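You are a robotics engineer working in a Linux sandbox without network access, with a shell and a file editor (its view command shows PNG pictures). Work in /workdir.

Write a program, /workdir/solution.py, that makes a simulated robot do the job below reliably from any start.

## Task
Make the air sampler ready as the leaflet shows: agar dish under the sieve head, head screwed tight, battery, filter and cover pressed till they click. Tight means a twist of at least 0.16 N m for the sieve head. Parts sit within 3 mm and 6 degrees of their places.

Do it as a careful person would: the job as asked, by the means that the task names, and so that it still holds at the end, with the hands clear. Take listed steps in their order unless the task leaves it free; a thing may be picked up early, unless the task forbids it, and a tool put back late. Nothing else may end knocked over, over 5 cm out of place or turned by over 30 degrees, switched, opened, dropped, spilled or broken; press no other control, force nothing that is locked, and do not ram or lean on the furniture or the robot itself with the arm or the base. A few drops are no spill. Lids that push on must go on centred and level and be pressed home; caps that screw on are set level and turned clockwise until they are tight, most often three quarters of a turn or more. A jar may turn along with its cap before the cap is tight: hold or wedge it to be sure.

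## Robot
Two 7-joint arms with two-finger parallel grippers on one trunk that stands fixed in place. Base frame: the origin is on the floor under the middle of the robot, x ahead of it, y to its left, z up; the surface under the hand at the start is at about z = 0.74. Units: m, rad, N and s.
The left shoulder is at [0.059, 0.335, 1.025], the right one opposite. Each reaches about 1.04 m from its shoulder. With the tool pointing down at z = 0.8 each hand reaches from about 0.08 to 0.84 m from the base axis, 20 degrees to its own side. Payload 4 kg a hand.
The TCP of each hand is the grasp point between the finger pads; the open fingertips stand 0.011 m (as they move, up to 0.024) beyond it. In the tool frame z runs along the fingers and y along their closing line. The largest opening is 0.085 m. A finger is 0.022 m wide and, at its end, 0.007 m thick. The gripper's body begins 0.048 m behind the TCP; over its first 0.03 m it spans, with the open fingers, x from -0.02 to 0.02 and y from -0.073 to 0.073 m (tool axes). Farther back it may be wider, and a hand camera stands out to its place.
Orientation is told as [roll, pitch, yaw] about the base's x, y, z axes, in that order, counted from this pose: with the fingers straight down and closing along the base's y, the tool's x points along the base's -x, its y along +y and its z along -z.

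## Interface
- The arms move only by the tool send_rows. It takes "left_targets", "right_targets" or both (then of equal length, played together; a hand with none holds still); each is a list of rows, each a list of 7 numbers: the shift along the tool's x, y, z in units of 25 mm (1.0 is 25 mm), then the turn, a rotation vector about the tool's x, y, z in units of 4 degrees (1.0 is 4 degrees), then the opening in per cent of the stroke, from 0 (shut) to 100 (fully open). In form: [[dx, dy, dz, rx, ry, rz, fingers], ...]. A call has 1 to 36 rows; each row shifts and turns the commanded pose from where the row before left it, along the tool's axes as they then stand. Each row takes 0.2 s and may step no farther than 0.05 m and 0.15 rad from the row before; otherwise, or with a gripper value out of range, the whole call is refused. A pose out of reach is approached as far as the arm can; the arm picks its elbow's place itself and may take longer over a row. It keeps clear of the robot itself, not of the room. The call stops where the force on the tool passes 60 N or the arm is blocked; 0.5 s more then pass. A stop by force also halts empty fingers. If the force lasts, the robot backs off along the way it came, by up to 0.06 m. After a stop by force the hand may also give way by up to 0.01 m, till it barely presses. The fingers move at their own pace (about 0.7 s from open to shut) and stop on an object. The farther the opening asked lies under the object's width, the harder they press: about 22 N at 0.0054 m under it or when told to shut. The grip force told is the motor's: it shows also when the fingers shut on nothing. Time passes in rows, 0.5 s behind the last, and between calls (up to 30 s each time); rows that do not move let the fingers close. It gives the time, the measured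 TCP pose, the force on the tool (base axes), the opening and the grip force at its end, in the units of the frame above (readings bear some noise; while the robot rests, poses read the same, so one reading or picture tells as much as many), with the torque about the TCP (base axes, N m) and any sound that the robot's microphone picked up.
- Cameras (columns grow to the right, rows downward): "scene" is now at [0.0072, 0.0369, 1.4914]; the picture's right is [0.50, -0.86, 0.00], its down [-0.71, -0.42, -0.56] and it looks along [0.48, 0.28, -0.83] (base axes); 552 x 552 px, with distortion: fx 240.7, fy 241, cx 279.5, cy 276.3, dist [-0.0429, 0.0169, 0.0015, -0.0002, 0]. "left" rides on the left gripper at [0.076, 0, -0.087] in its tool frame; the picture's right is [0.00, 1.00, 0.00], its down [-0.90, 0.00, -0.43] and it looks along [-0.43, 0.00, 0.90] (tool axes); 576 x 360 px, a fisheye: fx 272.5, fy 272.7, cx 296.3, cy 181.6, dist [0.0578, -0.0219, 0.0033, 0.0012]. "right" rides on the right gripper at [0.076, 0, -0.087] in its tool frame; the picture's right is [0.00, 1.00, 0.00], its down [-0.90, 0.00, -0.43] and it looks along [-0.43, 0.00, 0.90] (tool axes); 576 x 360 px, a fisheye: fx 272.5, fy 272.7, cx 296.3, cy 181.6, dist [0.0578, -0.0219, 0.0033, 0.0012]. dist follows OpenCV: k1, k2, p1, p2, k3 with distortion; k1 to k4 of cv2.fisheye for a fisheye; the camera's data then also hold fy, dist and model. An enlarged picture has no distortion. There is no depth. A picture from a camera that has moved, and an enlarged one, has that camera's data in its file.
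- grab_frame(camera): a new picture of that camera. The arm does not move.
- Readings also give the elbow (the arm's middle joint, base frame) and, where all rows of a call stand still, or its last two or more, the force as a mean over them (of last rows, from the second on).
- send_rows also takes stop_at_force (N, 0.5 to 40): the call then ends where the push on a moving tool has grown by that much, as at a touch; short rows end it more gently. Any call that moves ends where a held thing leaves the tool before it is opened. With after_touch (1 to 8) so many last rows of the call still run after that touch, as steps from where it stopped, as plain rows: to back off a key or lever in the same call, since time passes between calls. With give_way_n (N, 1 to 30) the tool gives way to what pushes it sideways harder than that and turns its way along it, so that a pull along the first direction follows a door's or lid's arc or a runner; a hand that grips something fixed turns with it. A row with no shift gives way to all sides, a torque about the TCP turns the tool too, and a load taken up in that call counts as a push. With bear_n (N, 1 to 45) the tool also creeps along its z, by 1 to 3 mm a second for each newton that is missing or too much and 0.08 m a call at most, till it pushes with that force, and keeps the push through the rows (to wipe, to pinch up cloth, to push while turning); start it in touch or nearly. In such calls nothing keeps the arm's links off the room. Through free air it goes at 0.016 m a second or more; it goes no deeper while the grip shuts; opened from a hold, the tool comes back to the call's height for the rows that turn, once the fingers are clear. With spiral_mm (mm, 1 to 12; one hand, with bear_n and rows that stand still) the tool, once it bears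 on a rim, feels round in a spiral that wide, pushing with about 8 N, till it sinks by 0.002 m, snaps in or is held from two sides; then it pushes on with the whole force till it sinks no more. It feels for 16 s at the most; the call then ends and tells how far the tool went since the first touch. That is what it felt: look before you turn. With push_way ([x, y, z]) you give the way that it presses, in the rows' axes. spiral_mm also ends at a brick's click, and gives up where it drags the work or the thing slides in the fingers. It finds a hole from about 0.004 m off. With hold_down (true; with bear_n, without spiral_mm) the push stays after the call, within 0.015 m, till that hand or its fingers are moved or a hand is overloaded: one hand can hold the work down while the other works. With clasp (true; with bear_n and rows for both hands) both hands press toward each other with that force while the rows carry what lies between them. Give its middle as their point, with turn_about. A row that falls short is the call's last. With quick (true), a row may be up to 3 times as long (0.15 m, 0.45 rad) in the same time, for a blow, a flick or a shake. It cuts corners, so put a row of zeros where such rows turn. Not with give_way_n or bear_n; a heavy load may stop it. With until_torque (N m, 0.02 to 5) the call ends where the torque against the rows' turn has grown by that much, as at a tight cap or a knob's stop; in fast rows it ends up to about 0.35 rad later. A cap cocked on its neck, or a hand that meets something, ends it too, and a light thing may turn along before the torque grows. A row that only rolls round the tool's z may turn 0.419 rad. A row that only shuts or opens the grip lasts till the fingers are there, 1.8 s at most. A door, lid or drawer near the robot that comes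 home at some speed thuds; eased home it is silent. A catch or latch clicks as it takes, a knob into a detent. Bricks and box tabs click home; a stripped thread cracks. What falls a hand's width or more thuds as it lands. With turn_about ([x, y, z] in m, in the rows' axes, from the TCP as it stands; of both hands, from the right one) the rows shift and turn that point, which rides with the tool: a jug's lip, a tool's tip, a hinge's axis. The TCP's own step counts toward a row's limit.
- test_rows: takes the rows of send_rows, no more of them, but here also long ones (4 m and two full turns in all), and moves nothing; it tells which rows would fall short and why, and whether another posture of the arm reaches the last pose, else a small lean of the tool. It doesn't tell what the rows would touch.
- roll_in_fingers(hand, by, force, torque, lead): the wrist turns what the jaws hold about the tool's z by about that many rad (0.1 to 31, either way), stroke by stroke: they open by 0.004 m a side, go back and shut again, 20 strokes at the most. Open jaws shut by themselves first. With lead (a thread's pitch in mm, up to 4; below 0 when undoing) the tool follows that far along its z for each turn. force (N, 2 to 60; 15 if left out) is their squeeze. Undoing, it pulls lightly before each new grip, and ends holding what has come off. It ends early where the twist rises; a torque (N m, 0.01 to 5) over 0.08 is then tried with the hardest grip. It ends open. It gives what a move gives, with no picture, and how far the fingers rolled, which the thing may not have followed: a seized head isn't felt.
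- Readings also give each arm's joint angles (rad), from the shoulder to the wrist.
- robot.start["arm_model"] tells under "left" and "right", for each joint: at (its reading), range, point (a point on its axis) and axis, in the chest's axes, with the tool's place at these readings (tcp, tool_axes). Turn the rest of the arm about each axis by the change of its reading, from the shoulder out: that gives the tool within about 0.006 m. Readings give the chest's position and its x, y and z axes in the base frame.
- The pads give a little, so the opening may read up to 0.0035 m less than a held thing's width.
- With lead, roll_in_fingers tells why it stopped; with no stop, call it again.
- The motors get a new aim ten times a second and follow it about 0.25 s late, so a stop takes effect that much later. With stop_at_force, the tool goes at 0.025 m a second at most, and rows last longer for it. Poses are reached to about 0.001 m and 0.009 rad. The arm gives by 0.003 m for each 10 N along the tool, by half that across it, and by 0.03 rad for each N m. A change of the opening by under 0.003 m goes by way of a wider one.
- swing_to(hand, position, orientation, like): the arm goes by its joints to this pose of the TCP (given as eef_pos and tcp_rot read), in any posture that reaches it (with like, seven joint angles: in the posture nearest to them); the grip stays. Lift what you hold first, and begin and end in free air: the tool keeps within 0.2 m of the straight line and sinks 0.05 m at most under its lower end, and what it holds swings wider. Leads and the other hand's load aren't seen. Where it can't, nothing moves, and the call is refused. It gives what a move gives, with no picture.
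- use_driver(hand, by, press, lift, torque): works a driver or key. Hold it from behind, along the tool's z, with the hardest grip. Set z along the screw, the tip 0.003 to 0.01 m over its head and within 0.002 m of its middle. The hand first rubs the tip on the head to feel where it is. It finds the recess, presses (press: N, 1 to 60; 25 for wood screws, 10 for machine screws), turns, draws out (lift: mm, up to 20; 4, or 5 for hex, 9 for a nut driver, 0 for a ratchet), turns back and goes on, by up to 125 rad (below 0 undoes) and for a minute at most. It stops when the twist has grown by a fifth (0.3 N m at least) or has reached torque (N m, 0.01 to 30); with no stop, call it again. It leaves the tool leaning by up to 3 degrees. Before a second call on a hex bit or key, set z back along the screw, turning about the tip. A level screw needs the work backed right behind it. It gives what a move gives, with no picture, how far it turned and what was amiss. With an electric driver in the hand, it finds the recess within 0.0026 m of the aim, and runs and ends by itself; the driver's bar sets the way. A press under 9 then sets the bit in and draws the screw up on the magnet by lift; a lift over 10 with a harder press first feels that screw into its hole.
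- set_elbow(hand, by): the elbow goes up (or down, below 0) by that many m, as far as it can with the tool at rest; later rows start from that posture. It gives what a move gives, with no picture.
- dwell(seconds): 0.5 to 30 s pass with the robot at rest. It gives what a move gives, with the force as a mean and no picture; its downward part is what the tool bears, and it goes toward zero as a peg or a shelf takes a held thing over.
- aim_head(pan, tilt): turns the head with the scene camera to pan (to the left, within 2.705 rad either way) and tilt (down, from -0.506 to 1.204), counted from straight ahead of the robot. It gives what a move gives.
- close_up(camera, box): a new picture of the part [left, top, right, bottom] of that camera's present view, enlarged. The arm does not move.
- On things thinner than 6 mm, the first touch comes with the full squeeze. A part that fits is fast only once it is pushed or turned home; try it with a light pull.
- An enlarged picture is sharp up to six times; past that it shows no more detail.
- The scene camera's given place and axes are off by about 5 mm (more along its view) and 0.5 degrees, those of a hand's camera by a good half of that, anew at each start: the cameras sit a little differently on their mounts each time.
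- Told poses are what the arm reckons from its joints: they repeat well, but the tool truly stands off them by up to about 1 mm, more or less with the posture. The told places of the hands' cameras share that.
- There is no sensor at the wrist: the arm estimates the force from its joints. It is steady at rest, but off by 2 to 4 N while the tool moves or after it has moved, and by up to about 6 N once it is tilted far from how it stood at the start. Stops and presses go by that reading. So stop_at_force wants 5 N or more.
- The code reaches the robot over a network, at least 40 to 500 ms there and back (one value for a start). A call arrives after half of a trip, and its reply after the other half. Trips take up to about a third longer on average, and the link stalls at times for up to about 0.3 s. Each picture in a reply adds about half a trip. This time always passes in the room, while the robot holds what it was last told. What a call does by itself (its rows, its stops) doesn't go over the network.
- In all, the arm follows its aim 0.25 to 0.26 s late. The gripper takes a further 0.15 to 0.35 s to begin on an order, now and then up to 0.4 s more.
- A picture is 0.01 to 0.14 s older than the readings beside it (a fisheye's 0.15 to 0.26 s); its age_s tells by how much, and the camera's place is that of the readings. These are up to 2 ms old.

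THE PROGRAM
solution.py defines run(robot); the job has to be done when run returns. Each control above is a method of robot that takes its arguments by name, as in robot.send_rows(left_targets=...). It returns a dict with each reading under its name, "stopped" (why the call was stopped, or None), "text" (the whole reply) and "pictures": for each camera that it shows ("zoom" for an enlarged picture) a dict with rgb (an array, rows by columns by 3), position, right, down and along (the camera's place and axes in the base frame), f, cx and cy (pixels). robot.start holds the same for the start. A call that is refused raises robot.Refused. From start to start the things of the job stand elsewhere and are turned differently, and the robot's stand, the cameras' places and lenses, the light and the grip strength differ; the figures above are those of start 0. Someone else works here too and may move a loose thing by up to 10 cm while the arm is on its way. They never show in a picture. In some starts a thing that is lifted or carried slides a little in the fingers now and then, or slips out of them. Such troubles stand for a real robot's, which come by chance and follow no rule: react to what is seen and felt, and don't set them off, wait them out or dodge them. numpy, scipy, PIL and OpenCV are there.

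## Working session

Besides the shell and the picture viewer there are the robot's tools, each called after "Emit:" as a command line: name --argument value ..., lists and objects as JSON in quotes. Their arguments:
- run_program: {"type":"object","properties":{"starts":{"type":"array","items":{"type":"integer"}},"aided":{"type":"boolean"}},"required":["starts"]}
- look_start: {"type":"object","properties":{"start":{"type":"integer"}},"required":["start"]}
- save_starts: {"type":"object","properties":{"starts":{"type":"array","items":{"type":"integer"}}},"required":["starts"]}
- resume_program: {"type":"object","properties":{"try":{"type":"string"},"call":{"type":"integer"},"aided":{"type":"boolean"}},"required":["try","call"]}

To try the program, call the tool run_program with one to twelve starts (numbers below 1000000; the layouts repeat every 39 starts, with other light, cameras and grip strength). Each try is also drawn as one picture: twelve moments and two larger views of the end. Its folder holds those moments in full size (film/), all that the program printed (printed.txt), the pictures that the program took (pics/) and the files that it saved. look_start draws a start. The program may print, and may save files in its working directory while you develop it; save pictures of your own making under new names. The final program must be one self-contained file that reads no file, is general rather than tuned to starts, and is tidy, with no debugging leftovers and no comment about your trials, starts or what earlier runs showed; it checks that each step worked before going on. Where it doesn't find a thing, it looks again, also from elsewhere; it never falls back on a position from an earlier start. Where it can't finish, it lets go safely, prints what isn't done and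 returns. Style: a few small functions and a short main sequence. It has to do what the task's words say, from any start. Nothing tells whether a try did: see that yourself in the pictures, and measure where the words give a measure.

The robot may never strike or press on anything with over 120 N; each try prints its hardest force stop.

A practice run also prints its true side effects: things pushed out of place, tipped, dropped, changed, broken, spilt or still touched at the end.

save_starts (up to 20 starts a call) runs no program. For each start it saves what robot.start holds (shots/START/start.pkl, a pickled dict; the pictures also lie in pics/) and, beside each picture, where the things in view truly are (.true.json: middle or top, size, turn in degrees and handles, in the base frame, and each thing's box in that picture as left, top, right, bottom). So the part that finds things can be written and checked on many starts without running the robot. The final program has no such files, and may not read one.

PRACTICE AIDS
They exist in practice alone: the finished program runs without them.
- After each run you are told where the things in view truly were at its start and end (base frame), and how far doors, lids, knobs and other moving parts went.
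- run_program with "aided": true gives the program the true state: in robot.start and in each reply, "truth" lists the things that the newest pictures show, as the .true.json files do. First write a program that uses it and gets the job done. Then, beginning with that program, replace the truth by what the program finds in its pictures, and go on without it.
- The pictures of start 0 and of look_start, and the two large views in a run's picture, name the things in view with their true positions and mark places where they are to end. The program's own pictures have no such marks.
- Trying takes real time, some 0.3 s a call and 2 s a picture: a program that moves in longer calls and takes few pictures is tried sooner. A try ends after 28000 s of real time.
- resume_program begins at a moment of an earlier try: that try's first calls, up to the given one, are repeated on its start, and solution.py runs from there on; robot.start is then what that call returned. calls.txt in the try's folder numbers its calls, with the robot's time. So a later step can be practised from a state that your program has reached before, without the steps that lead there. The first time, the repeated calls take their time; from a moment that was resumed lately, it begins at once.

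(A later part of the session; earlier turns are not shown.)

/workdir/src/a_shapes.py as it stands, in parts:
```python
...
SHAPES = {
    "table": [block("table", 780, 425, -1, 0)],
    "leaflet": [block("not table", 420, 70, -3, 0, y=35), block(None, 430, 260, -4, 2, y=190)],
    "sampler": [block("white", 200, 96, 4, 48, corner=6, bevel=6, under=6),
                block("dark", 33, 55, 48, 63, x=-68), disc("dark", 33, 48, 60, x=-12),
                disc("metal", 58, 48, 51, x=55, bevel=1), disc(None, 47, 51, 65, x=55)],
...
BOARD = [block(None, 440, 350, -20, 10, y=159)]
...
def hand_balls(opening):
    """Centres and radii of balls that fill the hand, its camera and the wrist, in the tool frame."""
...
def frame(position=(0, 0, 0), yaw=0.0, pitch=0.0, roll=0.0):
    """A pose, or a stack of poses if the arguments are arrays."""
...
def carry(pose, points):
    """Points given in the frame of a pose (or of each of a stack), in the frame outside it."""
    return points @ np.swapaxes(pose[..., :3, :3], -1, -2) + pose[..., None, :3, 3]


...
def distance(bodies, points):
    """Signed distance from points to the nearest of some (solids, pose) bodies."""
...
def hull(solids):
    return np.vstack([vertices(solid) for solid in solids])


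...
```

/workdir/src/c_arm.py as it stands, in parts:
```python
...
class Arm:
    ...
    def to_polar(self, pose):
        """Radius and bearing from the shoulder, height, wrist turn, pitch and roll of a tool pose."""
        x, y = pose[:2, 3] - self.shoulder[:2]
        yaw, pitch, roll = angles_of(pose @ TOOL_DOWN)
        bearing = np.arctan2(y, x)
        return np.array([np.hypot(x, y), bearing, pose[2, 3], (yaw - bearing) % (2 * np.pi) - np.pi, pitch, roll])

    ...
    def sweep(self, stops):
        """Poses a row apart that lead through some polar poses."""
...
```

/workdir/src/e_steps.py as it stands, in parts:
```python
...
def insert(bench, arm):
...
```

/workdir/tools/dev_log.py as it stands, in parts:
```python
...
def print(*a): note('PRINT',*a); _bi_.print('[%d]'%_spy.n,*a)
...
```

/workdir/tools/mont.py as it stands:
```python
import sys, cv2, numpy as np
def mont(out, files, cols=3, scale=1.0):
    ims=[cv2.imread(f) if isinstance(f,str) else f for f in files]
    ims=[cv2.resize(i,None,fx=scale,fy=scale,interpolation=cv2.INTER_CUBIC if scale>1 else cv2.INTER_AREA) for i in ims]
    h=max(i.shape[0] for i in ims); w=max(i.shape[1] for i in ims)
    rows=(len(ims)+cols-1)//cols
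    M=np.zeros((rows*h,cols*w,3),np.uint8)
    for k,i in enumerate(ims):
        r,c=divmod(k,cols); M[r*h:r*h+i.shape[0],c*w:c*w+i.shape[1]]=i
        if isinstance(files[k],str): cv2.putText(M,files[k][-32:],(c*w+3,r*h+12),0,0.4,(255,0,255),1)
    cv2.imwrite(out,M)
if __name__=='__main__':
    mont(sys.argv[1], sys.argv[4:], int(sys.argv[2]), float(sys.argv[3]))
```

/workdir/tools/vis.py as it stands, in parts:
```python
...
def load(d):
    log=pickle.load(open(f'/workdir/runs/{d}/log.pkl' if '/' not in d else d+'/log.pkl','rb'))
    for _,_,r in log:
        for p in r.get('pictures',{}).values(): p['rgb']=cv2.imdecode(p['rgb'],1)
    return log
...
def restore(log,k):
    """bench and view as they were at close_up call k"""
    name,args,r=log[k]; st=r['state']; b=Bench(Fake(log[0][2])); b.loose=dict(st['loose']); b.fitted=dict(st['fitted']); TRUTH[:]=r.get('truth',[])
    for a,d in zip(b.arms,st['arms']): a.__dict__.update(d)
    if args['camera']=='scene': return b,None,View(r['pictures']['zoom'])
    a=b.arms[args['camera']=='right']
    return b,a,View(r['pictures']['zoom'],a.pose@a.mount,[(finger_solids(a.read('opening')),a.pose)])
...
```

View /workdir/tmp/a.png

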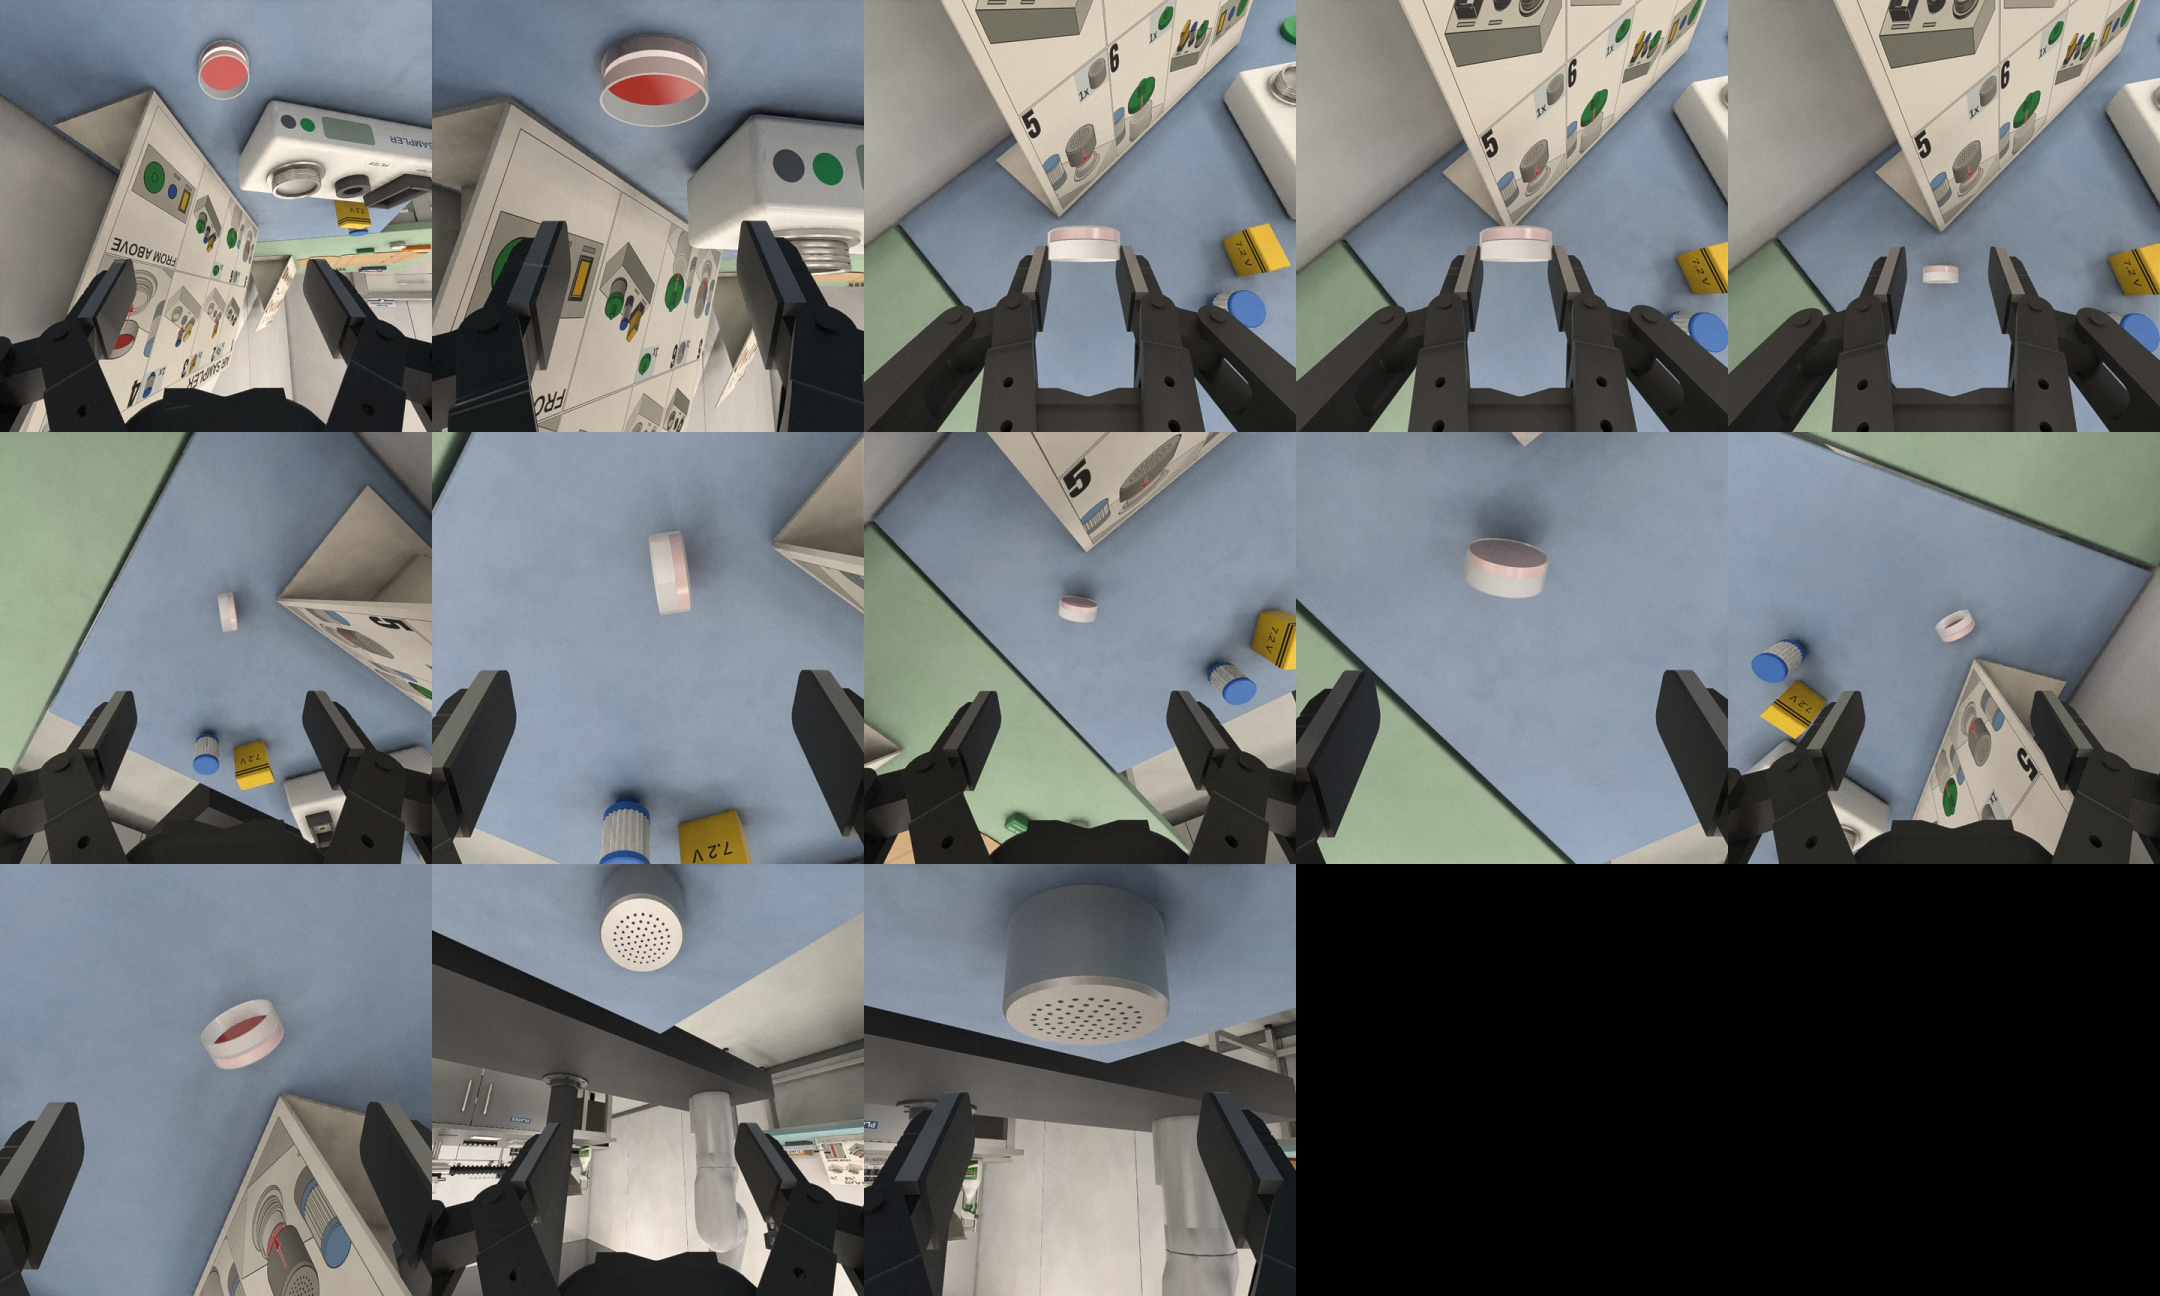

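```bash
cd /workdir/tools && cat > ../tmp/q.py <<'EOF'
import sys; sys.path.insert(0,'/workdir/tools')
from vis import *
log=load('014_start3')
b,a,v=restore(log,27); L=frame((.4908,.393,.74),np.radians(-88.3),0,np.radians(68))
a.reply=log[25][2]; s=a.pose; a.reply=log[26][2]; e=a.pose
R=a.sweep([a.to_polar(s),a.to_polar(e)]); c,r=hand_balls(.038)
d=distance([(BOARD,L)],carry(R,c))-r; print((d.min(1)*1e3).round(),d.argmin(1))
print((distance([(BOARD,L)],carry(R@a.grip,hull(SHAPES['dish']))).min(1)*1e3).round())
print(pickle.load(open('layouts.pkl','rb'))[0].keys())
EOF
python3 ../tmp/q.py | cut -c1-220
```

```text
[ 69.  58.  48.  38.  30.  23.  18.  15.  14.  15.  17.  21.  26.  31.  38.  46.  56.  66.  81. 101.] [29 33 33 35 35 35 35 35 35 35 33 33 33 29 29 25 25 25 25 25]
[73. 64. 55. 47. 41. 35. 31. 27. 25. 25. 25. 27. 30. 35. 41. 48. 57. 67. 79. 97.]
dict_keys(['sampler', 'dish', 'battery', 'filter', 'head', 'cover', 'leaflet', 'table'])
```

```bash
cd /workdir && ls && wc -l src/*.py && cat src/a_shapes.py src/b_vision.py
```

```text
pics
runs
shots
solution.py
src
start0
tmp
tools
  195 src/a_shapes.py
  208 src/b_vision.py
  165 src/c_arm.py
  304 src/d_bench.py
  327 src/e_steps.py
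 1199 total
"""Makes the air sampler ready in the leaflet's order: battery, filter, dish, sieve head, cover.

Things are modelled as a few rounded blocks. The same blocks serve to find them in pictures, to
measure them by their outlines and to keep the hands clear of them. Poses are 4 x 4 matrices.
"""
from collections import namedtuple
from copy import copy
from functools import lru_cache
from itertools import product

import cv2
import numpy as np
from numpy.linalg import inv
from scipy.spatial.transform import Rotation

MM = 0.001
TABLE_Z = 0.74
UP = np.array([0.0, 0.0, 1.0])
TOOL_DOWN = np.diag([-1.0, 1.0, -1.0, 1.0])


# ------------------------------------------------------------------------------------- shapes

Solid = namedtuple("Solid", "colour x y low high half_x half_y corner bevel under wall")


def block(colour, length, width, low, high, x=0, y=0, corner=0, bevel=0, under=0, wall=np.inf):
    """An upright block in mm, rounded at its corners, its upper edge and its under edge."""
    sizes = (x, y, low, high, length / 2, width / 2, corner, bevel, under, wall)
    return Solid(colour, *(MM * size for size in sizes))


def disc(colour, diameter, low, high, **details):
    return block(colour, diameter, diameter, low, high, corner=diameter / 2, **details)


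SHAPES = {
    "table": [block("table", 780, 425, -1, 0)],
    "leaflet": [block("not table", 420, 70, -3, 0, y=35), block(None, 430, 260, -4, 2, y=190)],
    "sampler": [block("white", 200, 96, 4, 48, corner=6, bevel=6, under=6),
                block("dark", 33, 55, 48, 63, x=-68), disc("dark", 33, 48, 60, x=-12),
                disc("metal", 58, 48, 51, x=55, bevel=1), disc(None, 47, 51, 65, x=55)],
    "battery": [block("yellow", 22, 44, 0, 40, under=1.6), block("black", 22.4, 44.4, 40, 46),
                block("yellow", 22, 44, 46, 50.7, bevel=1.6)],
    "filter": [disc("blue", 31.9, 44.2, 49, bevel=1), disc("blue", 31.9, 11, 15),
               disc("white", 31.9, 15, 44.2), disc("blue", 17, 0, 11)],
    "dish": [disc("red", 35.9, 6, 6.1), disc("rim", 36.9, 15.1, 15.11),
             disc(None, 36, 0, 6), disc(None, 38, 0, 15, wall=1)],
    "head": [disc("metal", 52.3, 32.2, 32.21), disc("holes", 35.3, 32.2, 32.21), disc(None, 54.6, 0, 31.2)],
    "cover": [disc("green", 61.5, 0, 10, bevel=1.3), disc(None, 18, 10, 27)],
}
# What the hands keep away from, with a margin: in the table's, the leaflet's and the base frame.
ROOM = [block(None, 3000, 900, -50, 0), block(None, 4000, 400, 0, 1500, y=395),
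        block(None, 1000, 900, 0, 60, x=-1020), block(None, 1000, 400, 0, 320, x=-1060, y=240)]
BOARD = [block(None, 440, 350, -20, 10, y=159)]
TRUNK = [block(None, 270, 920, 840, 910), disc(None, 150, 900, 1600),
         disc(None, 140, 900, 1400, x=60, y=330), disc(None, 140, 900, 1400, x=60, y=-330)]
IDLE_HAND = [block(None, 175, 160, -400, 20, x=25, corner=50)]
# The grey flanks and the rubber faces of the open finger pads, in a frame along the closing line.
ACROSS = np.array([[1.0, 0, 0, 0], [0, 0, -1, 0], [0, 1, 0, 0], [0, 0, 0, 1]])
OPEN_PADS = [solid for side in (-1, 1) for solid in (
    block("metal", 0.01, 34.1, side * 46.6 - 2.5, side * 46.6 + 2.5, x=11, y=-9.55),
    block("black", 22.3, 44, side * 43.4 - 0.75, side * 43.4 + 0.75, y=-11, corner=5))]

# In the sampler's frame: a part's place along it, and the height of its foot at the mouth and when
# seated. Over the part's foot: the fingertips and the middle of the hold. Its widths to the fingers.
Part = namedtuple("Part", "x mouth seat tips hold widths")
PARTS = {name: Part(*(MM * np.array(size) for size in sizes)) for name, sizes in {
    "battery": (-68, 63, 48, 21, 38, (44, 22)),
    "filter": (-12, 60, 49, 22, 37, (32,)),
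    "dish": (55, 65, 60, 7.5, 13, (38,)),
    "head": (55, 65, 61, 15, 25, (54,)),
    "cover": (55, 84, 77, 13, 22, (18,)),
}.items()}
CLICKING = ("battery", "filter", "cover")


def fingertip(opening):
    """How far the fingertips stand beyond the TCP; the fingers swing on 57 mm links."""
    return np.sqrt(0.05715 ** 2 - (opening / 2 - 0.005) ** 2) - 0.0324


def finger_solids(opening):
    """Pad, back and knuckle of both fingers, in the tool frame."""
    tip, half = fingertip(opening) / MM, opening / 2 / MM
    layers = [(23, 0, 7.5, 38, 0), (18, 7, 14, 45, 7), (38, 2, 34, 100, 40)]
    return [block(None, width, outer - inner, tip - back, tip - front, y=side * (half + (inner + outer) / 2))
            for width, inner, outer, back, front in layers for side in (-1, 1)]


def hand_balls(opening):
    """Centres and radii of balls that fill the hand, its camera and the wrist, in the tool frame."""
    tip, half = fingertip(opening) / MM, opening / 2 / MM
    finger = [(x, half + 3.5, tip - 3.5, 4) for x in (-8, 0, 8)]
    finger += [(x, half + 7, tip - back, 7.5) for x in (-4, 4) for back in (14, 24, 34)]
    finger += [(x, half + 18, tip - 54, 16) for x in (-4, 4)] + [(0, half / 2 + 33, -54, 20), (0, 50, -75, 22)]
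    body = [(0, 0, -90, 42), (0, 0, -135, 46), (0, 0, -185, 48), (0, 0, -245, 50), (0, 0, -310, 60),
            (82, 0, -102, 27), (60, 0, -125, 22), (-48, 0, -125, 25), (50, 25, -170, 28), (50, -25, -170, 28)]
    balls = MM * np.array(body + finger + [(x, -y, z, radius) for x, y, z, radius in finger])
    return balls[:, :3], balls[:, 3]


# ----------------------------------------------------------------------------------- geometry

def frame(position=(0, 0, 0), yaw=0.0, pitch=0.0, roll=0.0):
    """A pose, or a stack of poses if the arguments are arrays."""
    angles = np.stack(np.broadcast_arrays(roll, pitch, yaw), -1)
    shape = np.broadcast_shapes(angles.shape, np.shape(position))[:-1]
    turn = Rotation.from_euler("xyz", angles.reshape(-1, 3)).as_matrix()
    pose = np.tile(np.eye(4), shape + (1, 1))
    pose[..., :3, :3] = turn.reshape(angles.shape + (3,))
    pose[..., :3, 3] = position
    return pose


def angles_of(pose):
    """Yaw, pitch and roll of a pose."""
    return Rotation.from_matrix(pose[:3, :3]).as_euler("ZYX")


def gap(pose, other):
    return np.linalg.norm(pose[..., :3, 3] - other[..., :3, 3], axis=-1)


def grid(xs, ys, zs=(0.0,)):
    return np.stack(np.meshgrid(xs, ys, zs), -1).reshape(-1, 3)


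def spins(count):
    """Turns about z, evenly spread over the circle."""
    return frame(yaw=np.arange(count) * 2 * np.pi / count)


def turn_between(poses, other):
    """Roughly the angle between poses."""
    return np.abs(poses - other)[..., :3, :3].max((-2, -1))


def combined(poses, others):
    """Each of some poses followed by each of some others."""
    return (poses[:, None] @ others).reshape(-1, 4, 4)


def shifted(pose, offset):
    return frame(offset) @ pose


def carry(pose, points):
    """Points given in the frame of a pose (or of each of a stack), in the frame outside it."""
    return points @ np.swapaxes(pose[..., :3, :3], -1, -2) + pose[..., None, :3, 3]


def distance_to(solid, points):
    """Signed distance from points, in the frame of a thing, to one of its solids."""
    dx = np.abs(points[..., 0] - solid.x) - solid.half_x + solid.corner
    dy = np.abs(points[..., 1] - solid.y) - solid.half_y + solid.corner
    side = np.hypot(dx.clip(0), dy.clip(0)) + np.maximum(dx, dy).clip(None, 0) - solid.corner
    side = np.maximum(side, -side - solid.wall)
    over = np.maximum(solid.low - points[..., 2], points[..., 2] - solid.high)
    return np.hypot(side.clip(0), over.clip(0)) + np.maximum(side, over).clip(None, 0)


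def distance(bodies, points):
    """Signed distance from points to the nearest of some (solids, pose) bodies."""
    nearest = np.ones(points.shape[:-1])
    for solids, pose in bodies:
        local = (points - pose[:3, 3]) @ pose[:3, :3]
        for solid in solids:
            nearest = np.minimum(nearest, distance_to(solid, local))
    return nearest


@lru_cache(maxsize=None)
def vertices(solid):
    """Points whose convex hull is the solid."""
    angle = (np.arange(64) + 0.5) * np.pi / 32
    way = np.stack([np.cos(angle), np.sin(angle)], 1)
    arc = [(1 - np.sin(a), 1 - np.cos(a)) for a in np.linspace(0, np.pi / 2, 5)]
    levels = ([(solid.high - solid.bevel * depth, solid.bevel * inset) for depth, inset in arc]
              + [(solid.low + solid.under * depth, solid.under * inset) for depth, inset in arc])
    rings = []
    for z, inset in levels:
        radius = max(solid.corner - inset, 0)
        core = np.array([solid.half_x, solid.half_y]) - inset - radius
        rings.append(np.c_[np.sign(way) * core + way * radius + [solid.x, solid.y], np.full(64, z)])
    return np.unique(np.vstack(rings), axis=0)


def hull(solids):
    return np.vstack([vertices(solid) for solid in solids])


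def grounded(name, pose):
    """The pose, raised or lowered till the thing's lowest point is at height 0."""
    return shifted(pose, -carry(pose, hull(SHAPES[name]))[:, 2].min() * UP)


# ------------------------------------------------------------------------------------- vision

def ramp(value, zero, one):
    return np.clip((value - zero) / (one - zero), 0, 1)


def colour_maps(rgb):
    """How much each pixel has each colour, with cast and brightness judged by the blue table."""
    image = cv2.GaussianBlur(rgb, (0, 0), 0.8) + 8
    red, blue = (np.log(image[..., k] / image[..., 1]) for k in (0, 2))
    light = image.mean(2)
    table = (blue - red > 0.17) & (blue - red < 0.55) & (blue > 0.07) & (light > 90)
    if table.mean() > 0.02:
        red, blue = red - np.median(red[table]) - 0.15, blue - np.median(blue[table]) + 0.18
        light = light / np.median(light[table])
    else:
        light = light / 160
    plain = ramp(np.hypot(red, blue), 0.19, 0.11)
    maps = {
        "yellow": ramp(-blue, 0.3, 0.6) * ramp(np.abs(red - 0.15), 0.5, 0.3),
        "green": ramp(np.minimum(-red, -blue), 0.15, 0.3) * ramp(-red, 0.28, 0.45),
        "blue": ramp(blue - red, 0.62, 0.85) * ramp(blue, 0.2, 0.35),
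        "red": ramp(red, 0.08, 0.25) * ramp(blue, -0.4, -0.2),
        "white": plain * ramp(light, 0.6, 0.85),
        "metal": plain * ramp(light, 0.3, 0.5),
        "dark": ramp(np.hypot(red, blue), 0.4, 0.25) * ramp(light, 0.95, 0.75),
        "black": ramp(light, 0.7, 0.5),
    }
    maps["table"] = ramp(np.hypot(red + 0.15, blue - 0.18), 0.18, 0.1) * ramp(light, 0.45, 0.6)
    maps["not table"] = 1 - maps["table"]
    maps["rim"] = cv2.GaussianBlur(light, (0, 0), 1.0) / cv2.GaussianBlur(light, (0, 0), 2.5) - 1
    maps["holes"] = -maps["rim"]
    return maps


def camera_pose(picture):
    pose = np.eye(4)
    pose[:3] = np.transpose([picture[key] for key in ("right", "down", "along", "position")])
    return pose


class View:
    """A picture, the pose of its camera and the bodies that screen a part of it."""

    def __init__(self, picture, pose=None, screens=()):
        self.picture, self.screens = picture, list(screens)
        self.pose = camera_pose(picture) if pose is None else pose
        self.rgb = picture["rgb"].astype(np.float32)
        self.maps = colour_maps(self.rgb)
        self.is_close = self.pose[2, 3] < TABLE_Z + 0.5

    def behind(self, bodies):
        view = copy(self)
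        view.screens = self.screens + bodies
        return view

    def project(self, points):
        local = (points - self.pose[:3, 3]) @ self.pose[:3, :3]
        centre = np.array([self.picture["cx"], self.picture["cy"]]) - 0.5
        return local[..., :2] / local[..., 2:].clip(0.01) * self.picture["f"] + centre

    def holds(self, pixels):
        return ((pixels > 3) & (pixels < np.array(self.rgb.shape[1::-1]) - 4)).all(-1)

    def unhidden(self, points, bodies):
        rays = points + np.multiply.outer(np.geomspace(0.004, 0.8, 60), self.pose[:3, 3] - points)
        return distance(bodies, rays).min(0) > -0.2 * MM

    def shows(self, points):
        return self.holds(self.project(points)) & self.unhidden(points, self.screens)


def sample(image, pixels):
    """Values of an image at rows of pixel positions."""
    return cv2.remap(image, pixels.astype(np.float32), None, cv2.INTER_LINEAR,
                     borderMode=cv2.BORDER_REPLICATE)


def outline(view, corners, pose):
    """Points on the silhouette round some corners of a thing, and their outward picture normals."""
    pixels = view.project(carry(pose, corners))
    loop = cv2.convexHull(pixels.astype(np.float32), returnPoints=False)[:, 0]
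    start, end = loop, np.roll(loop, -1)
    sides = pixels[end] - pixels[start]
    lengths = np.linalg.norm(sides, axis=1) + 1e-9
    ends = np.cumsum(lengths)
    along = np.arange(0.5, ends[-1], max(3, ends[-1] / 250))
    k = np.searchsorted(ends, along)
    back = ((ends[k] - along) / lengths[k])[:, None]
    normals = np.c_[sides[k, 1], -sides[k, 0]] / lengths[k, None]
    return corners[start[k]] * back + corners[end[k]] * (1 - back), normals


def find_edges(view, colour, pixels, normals, span):
    """Along each normal, the nearby edge at which the colour ends, and how distinct it is."""
    steps = np.arange(-span - 3, span + 3.25, 0.5)
    lines = pixels[:, None] + steps[:, None] * normals[:, None]
    across = normals[:, None, ::-1] * [1, -1]
    profile = sum(sample(view.rgb, lines + k * across) for k in (-1, 0, 1)) / 3
    slope = np.linalg.norm(np.roll(profile, -2, 1) - np.roll(profile, 2, 1), axis=2)
    share = sample(view.maps[colour], lines)
    gate = np.maximum(np.roll(share, 4, 1) * (1 - np.roll(share, -4, 1)), 0.3 * (span < 5))
    if colour == "metal":
        gate = 0.7
    elif colour in ("rim", "holes"):
        gate, slope = 1.0, 300 * share.clip(0)
    peak = (slope >= np.roll(slope, 1, 1)) & (slope > np.roll(slope, -1, 1)) & (np.abs(steps) <= span)
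    merit = peak * gate * ramp(slope, 6, 40)
    rows, k = np.arange(len(pixels)), (merit * np.sqrt(slope) / (1 + (steps / span) ** 2)).argmax(1)
    before, at, after = (slope[rows, k + i] for i in (-1, 0, 1))
    offset = steps[k] + 0.25 * ((after - before) / (2 * at - before - after + 1e-6)).clip(-1, 1)
    return pixels + offset[:, None] * normals, merit[rows, k]


def match_outline(view, solids, pose, span):
    """Visible outline points of a thing, with their normals, matched pixels and weights."""
    matches = [(np.zeros((0, 3)), np.zeros((0, 2)), np.zeros((0, 2)), np.zeros(0))]
    for solid in solids:
        if solid.colour not in view.maps:
            continue
        points, normals = outline(view, vertices(solid), pose)
        pixels = view.project(carry(pose, points))
        in_front = view.screens + [([other for other in solids if other != solid], pose)]
        seen = view.holds(pixels) & view.unhidden(carry(pose, points), in_front)
        if seen.any():
            points, normals, pixels = points[seen], normals[seen], pixels[seen]
            matches.append((points, normals, *find_edges(view, solid.colour, pixels, normals, span)))
    return [np.concatenate(column) for column in zip(*matches)]


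def fit(view, solids, guess, slack, axes=None, spans=(16, 10, 6, 4, 2.5, 2.5)):
    """Moves a thing till its outline lies on the picture's edges.

    slack is how unsure the guess is along and about the x, y and z of a frame (a level one by default).
    Gives the pose and the share of the visible outline that an edge bears out.
    """
    def moved(change):
        x, y, z, roll, pitch, yaw = np.moveaxis(change * slack, -1, 0)
        return axes @ frame(np.stack([x, y, z], -1), yaw, pitch, roll) @ inv(axes) @ guess

    axes = frame(guess[:3, 3]) if axes is None else axes
    change = np.zeros(6)
    for span in spans:
        points, normals, found, merit = match_outline(view, solids, moved(change), span)
        if len(points) < 12:
            return guess, 0.0
        for _ in range(4):
            trials = moved(change + np.vstack([np.zeros(6), 0.01 * np.eye(6)]))
            errors = ((view.project(carry(trials, points)) - found) * normals).sum(-1)
            error, slopes = errors[0], (errors[1:] - errors[0]) / 0.01
            weighted = slopes * merit / (1 + (error / (0.2 * span)) ** 2) / span ** 2
            change = change - np.linalg.solve(weighted @ slopes.T + np.eye(6), weighted @ error + change)
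    near_enough = np.clip(0.5 * MM * view.picture["f"] / gap(view.pose, guess), 1.2, 2)
    return moved(change), np.mean((merit > 0.08) & (np.abs(error) < near_enough))


def best_fit(view, solids, guesses, slack, axes=None):
    return max((fit(view, solids, guess, slack, axes) for guess in guesses), key=lambda result: result[1])


def colour_score(view, solids, turn, places):
    """For a thing turned so at each place: how well it has its colours, and lacks them round about."""
    def share(colour, points):
        pixels = view.project(places[:, None] + points)
        return cv2.remap(view.maps[colour], pixels.astype(np.float32), None, cv2.INTER_LINEAR).mean(1)

    middle, spread = shifted(turn, places.mean(0)), np.linspace(-0.92, 0.92, 7)
    coloured, shares, weights = [s for s in solids if s.colour not in (None, "rim", "holes")], 0, 1e-6
    for solid in coloured:
        points = grid(solid.x + solid.half_x * spread, solid.y + solid.half_y * spread,
                      np.linspace(solid.low, solid.high, 7)[1::2])
        points = points[distance_to(solid, points) < 1e-6]
        seen = view.unhidden(carry(middle, points), [([s for s in solids if s != solid], middle)])
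        if seen.any():
            shares += seen.mean() * share(solid.colour, carry(turn, points[seen]))
            weights += seen.mean()
    points, normals = outline(view, hull(coloured), middle)
    halo = carry(turn, points) + (5 * MM + 0.06 * solids[0].half_x) * normals @ view.pose[:3, :2].T
    return shares / weights - 0.7 * share(solids[0].colour, halo[::len(halo) // 40 + 1])


def search(view, solids, places, turns, count):
    """The few most likely, distinct poses of a thing among some places and turns."""
    main, found = solids[0], []
    probes = grid([-0.4 * main.half_x, 0.4 * main.half_x], [-0.7 * main.half_y, 0.7 * main.half_y],
                  [(main.low + main.high) / 2])
    middles = places + carry(np.array(turns), probes).mean((0, 1))
    to_colour = cv2.distanceTransform((view.maps[main.colour] < 0.3).astype(np.uint8), cv2.DIST_L2, 3)
    pixels = view.project(middles)
    near = view.holds(pixels)
    near[near] = (to_colour[tuple(pixels[near].astype(int).T[::-1])] / view.picture["f"]
                  * np.linalg.norm(middles[near] - view.pose[:3, 3], axis=1) < 0.05)
    places = places[near][view.shows(middles[near])]
    for turn in turns if len(places) else ():
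        pixels = view.project(places[:, None] + carry(turn, probes))
        likely = places[(sample(view.maps[main.colour], pixels) * view.holds(pixels)).mean(1) > 0.3]
        if len(likely):
            scores = colour_score(view, solids, turn, likely)
            found += [(scores[k], shifted(turn, likely[k])) for k in np.argsort(-scores)[:max(40 // len(turns), 4)]]
    best = []
    for score, pose in sorted(found, key=lambda entry: -entry[0]):
        if score < 0.35 or len(best) == count:
            break
        if all(gap(pose, other) > 0.012 + 0.15 * main.half_x or turn_between(pose, other) > 0.6 for _, other in best):
            best.append((score, pose))
    return best
```

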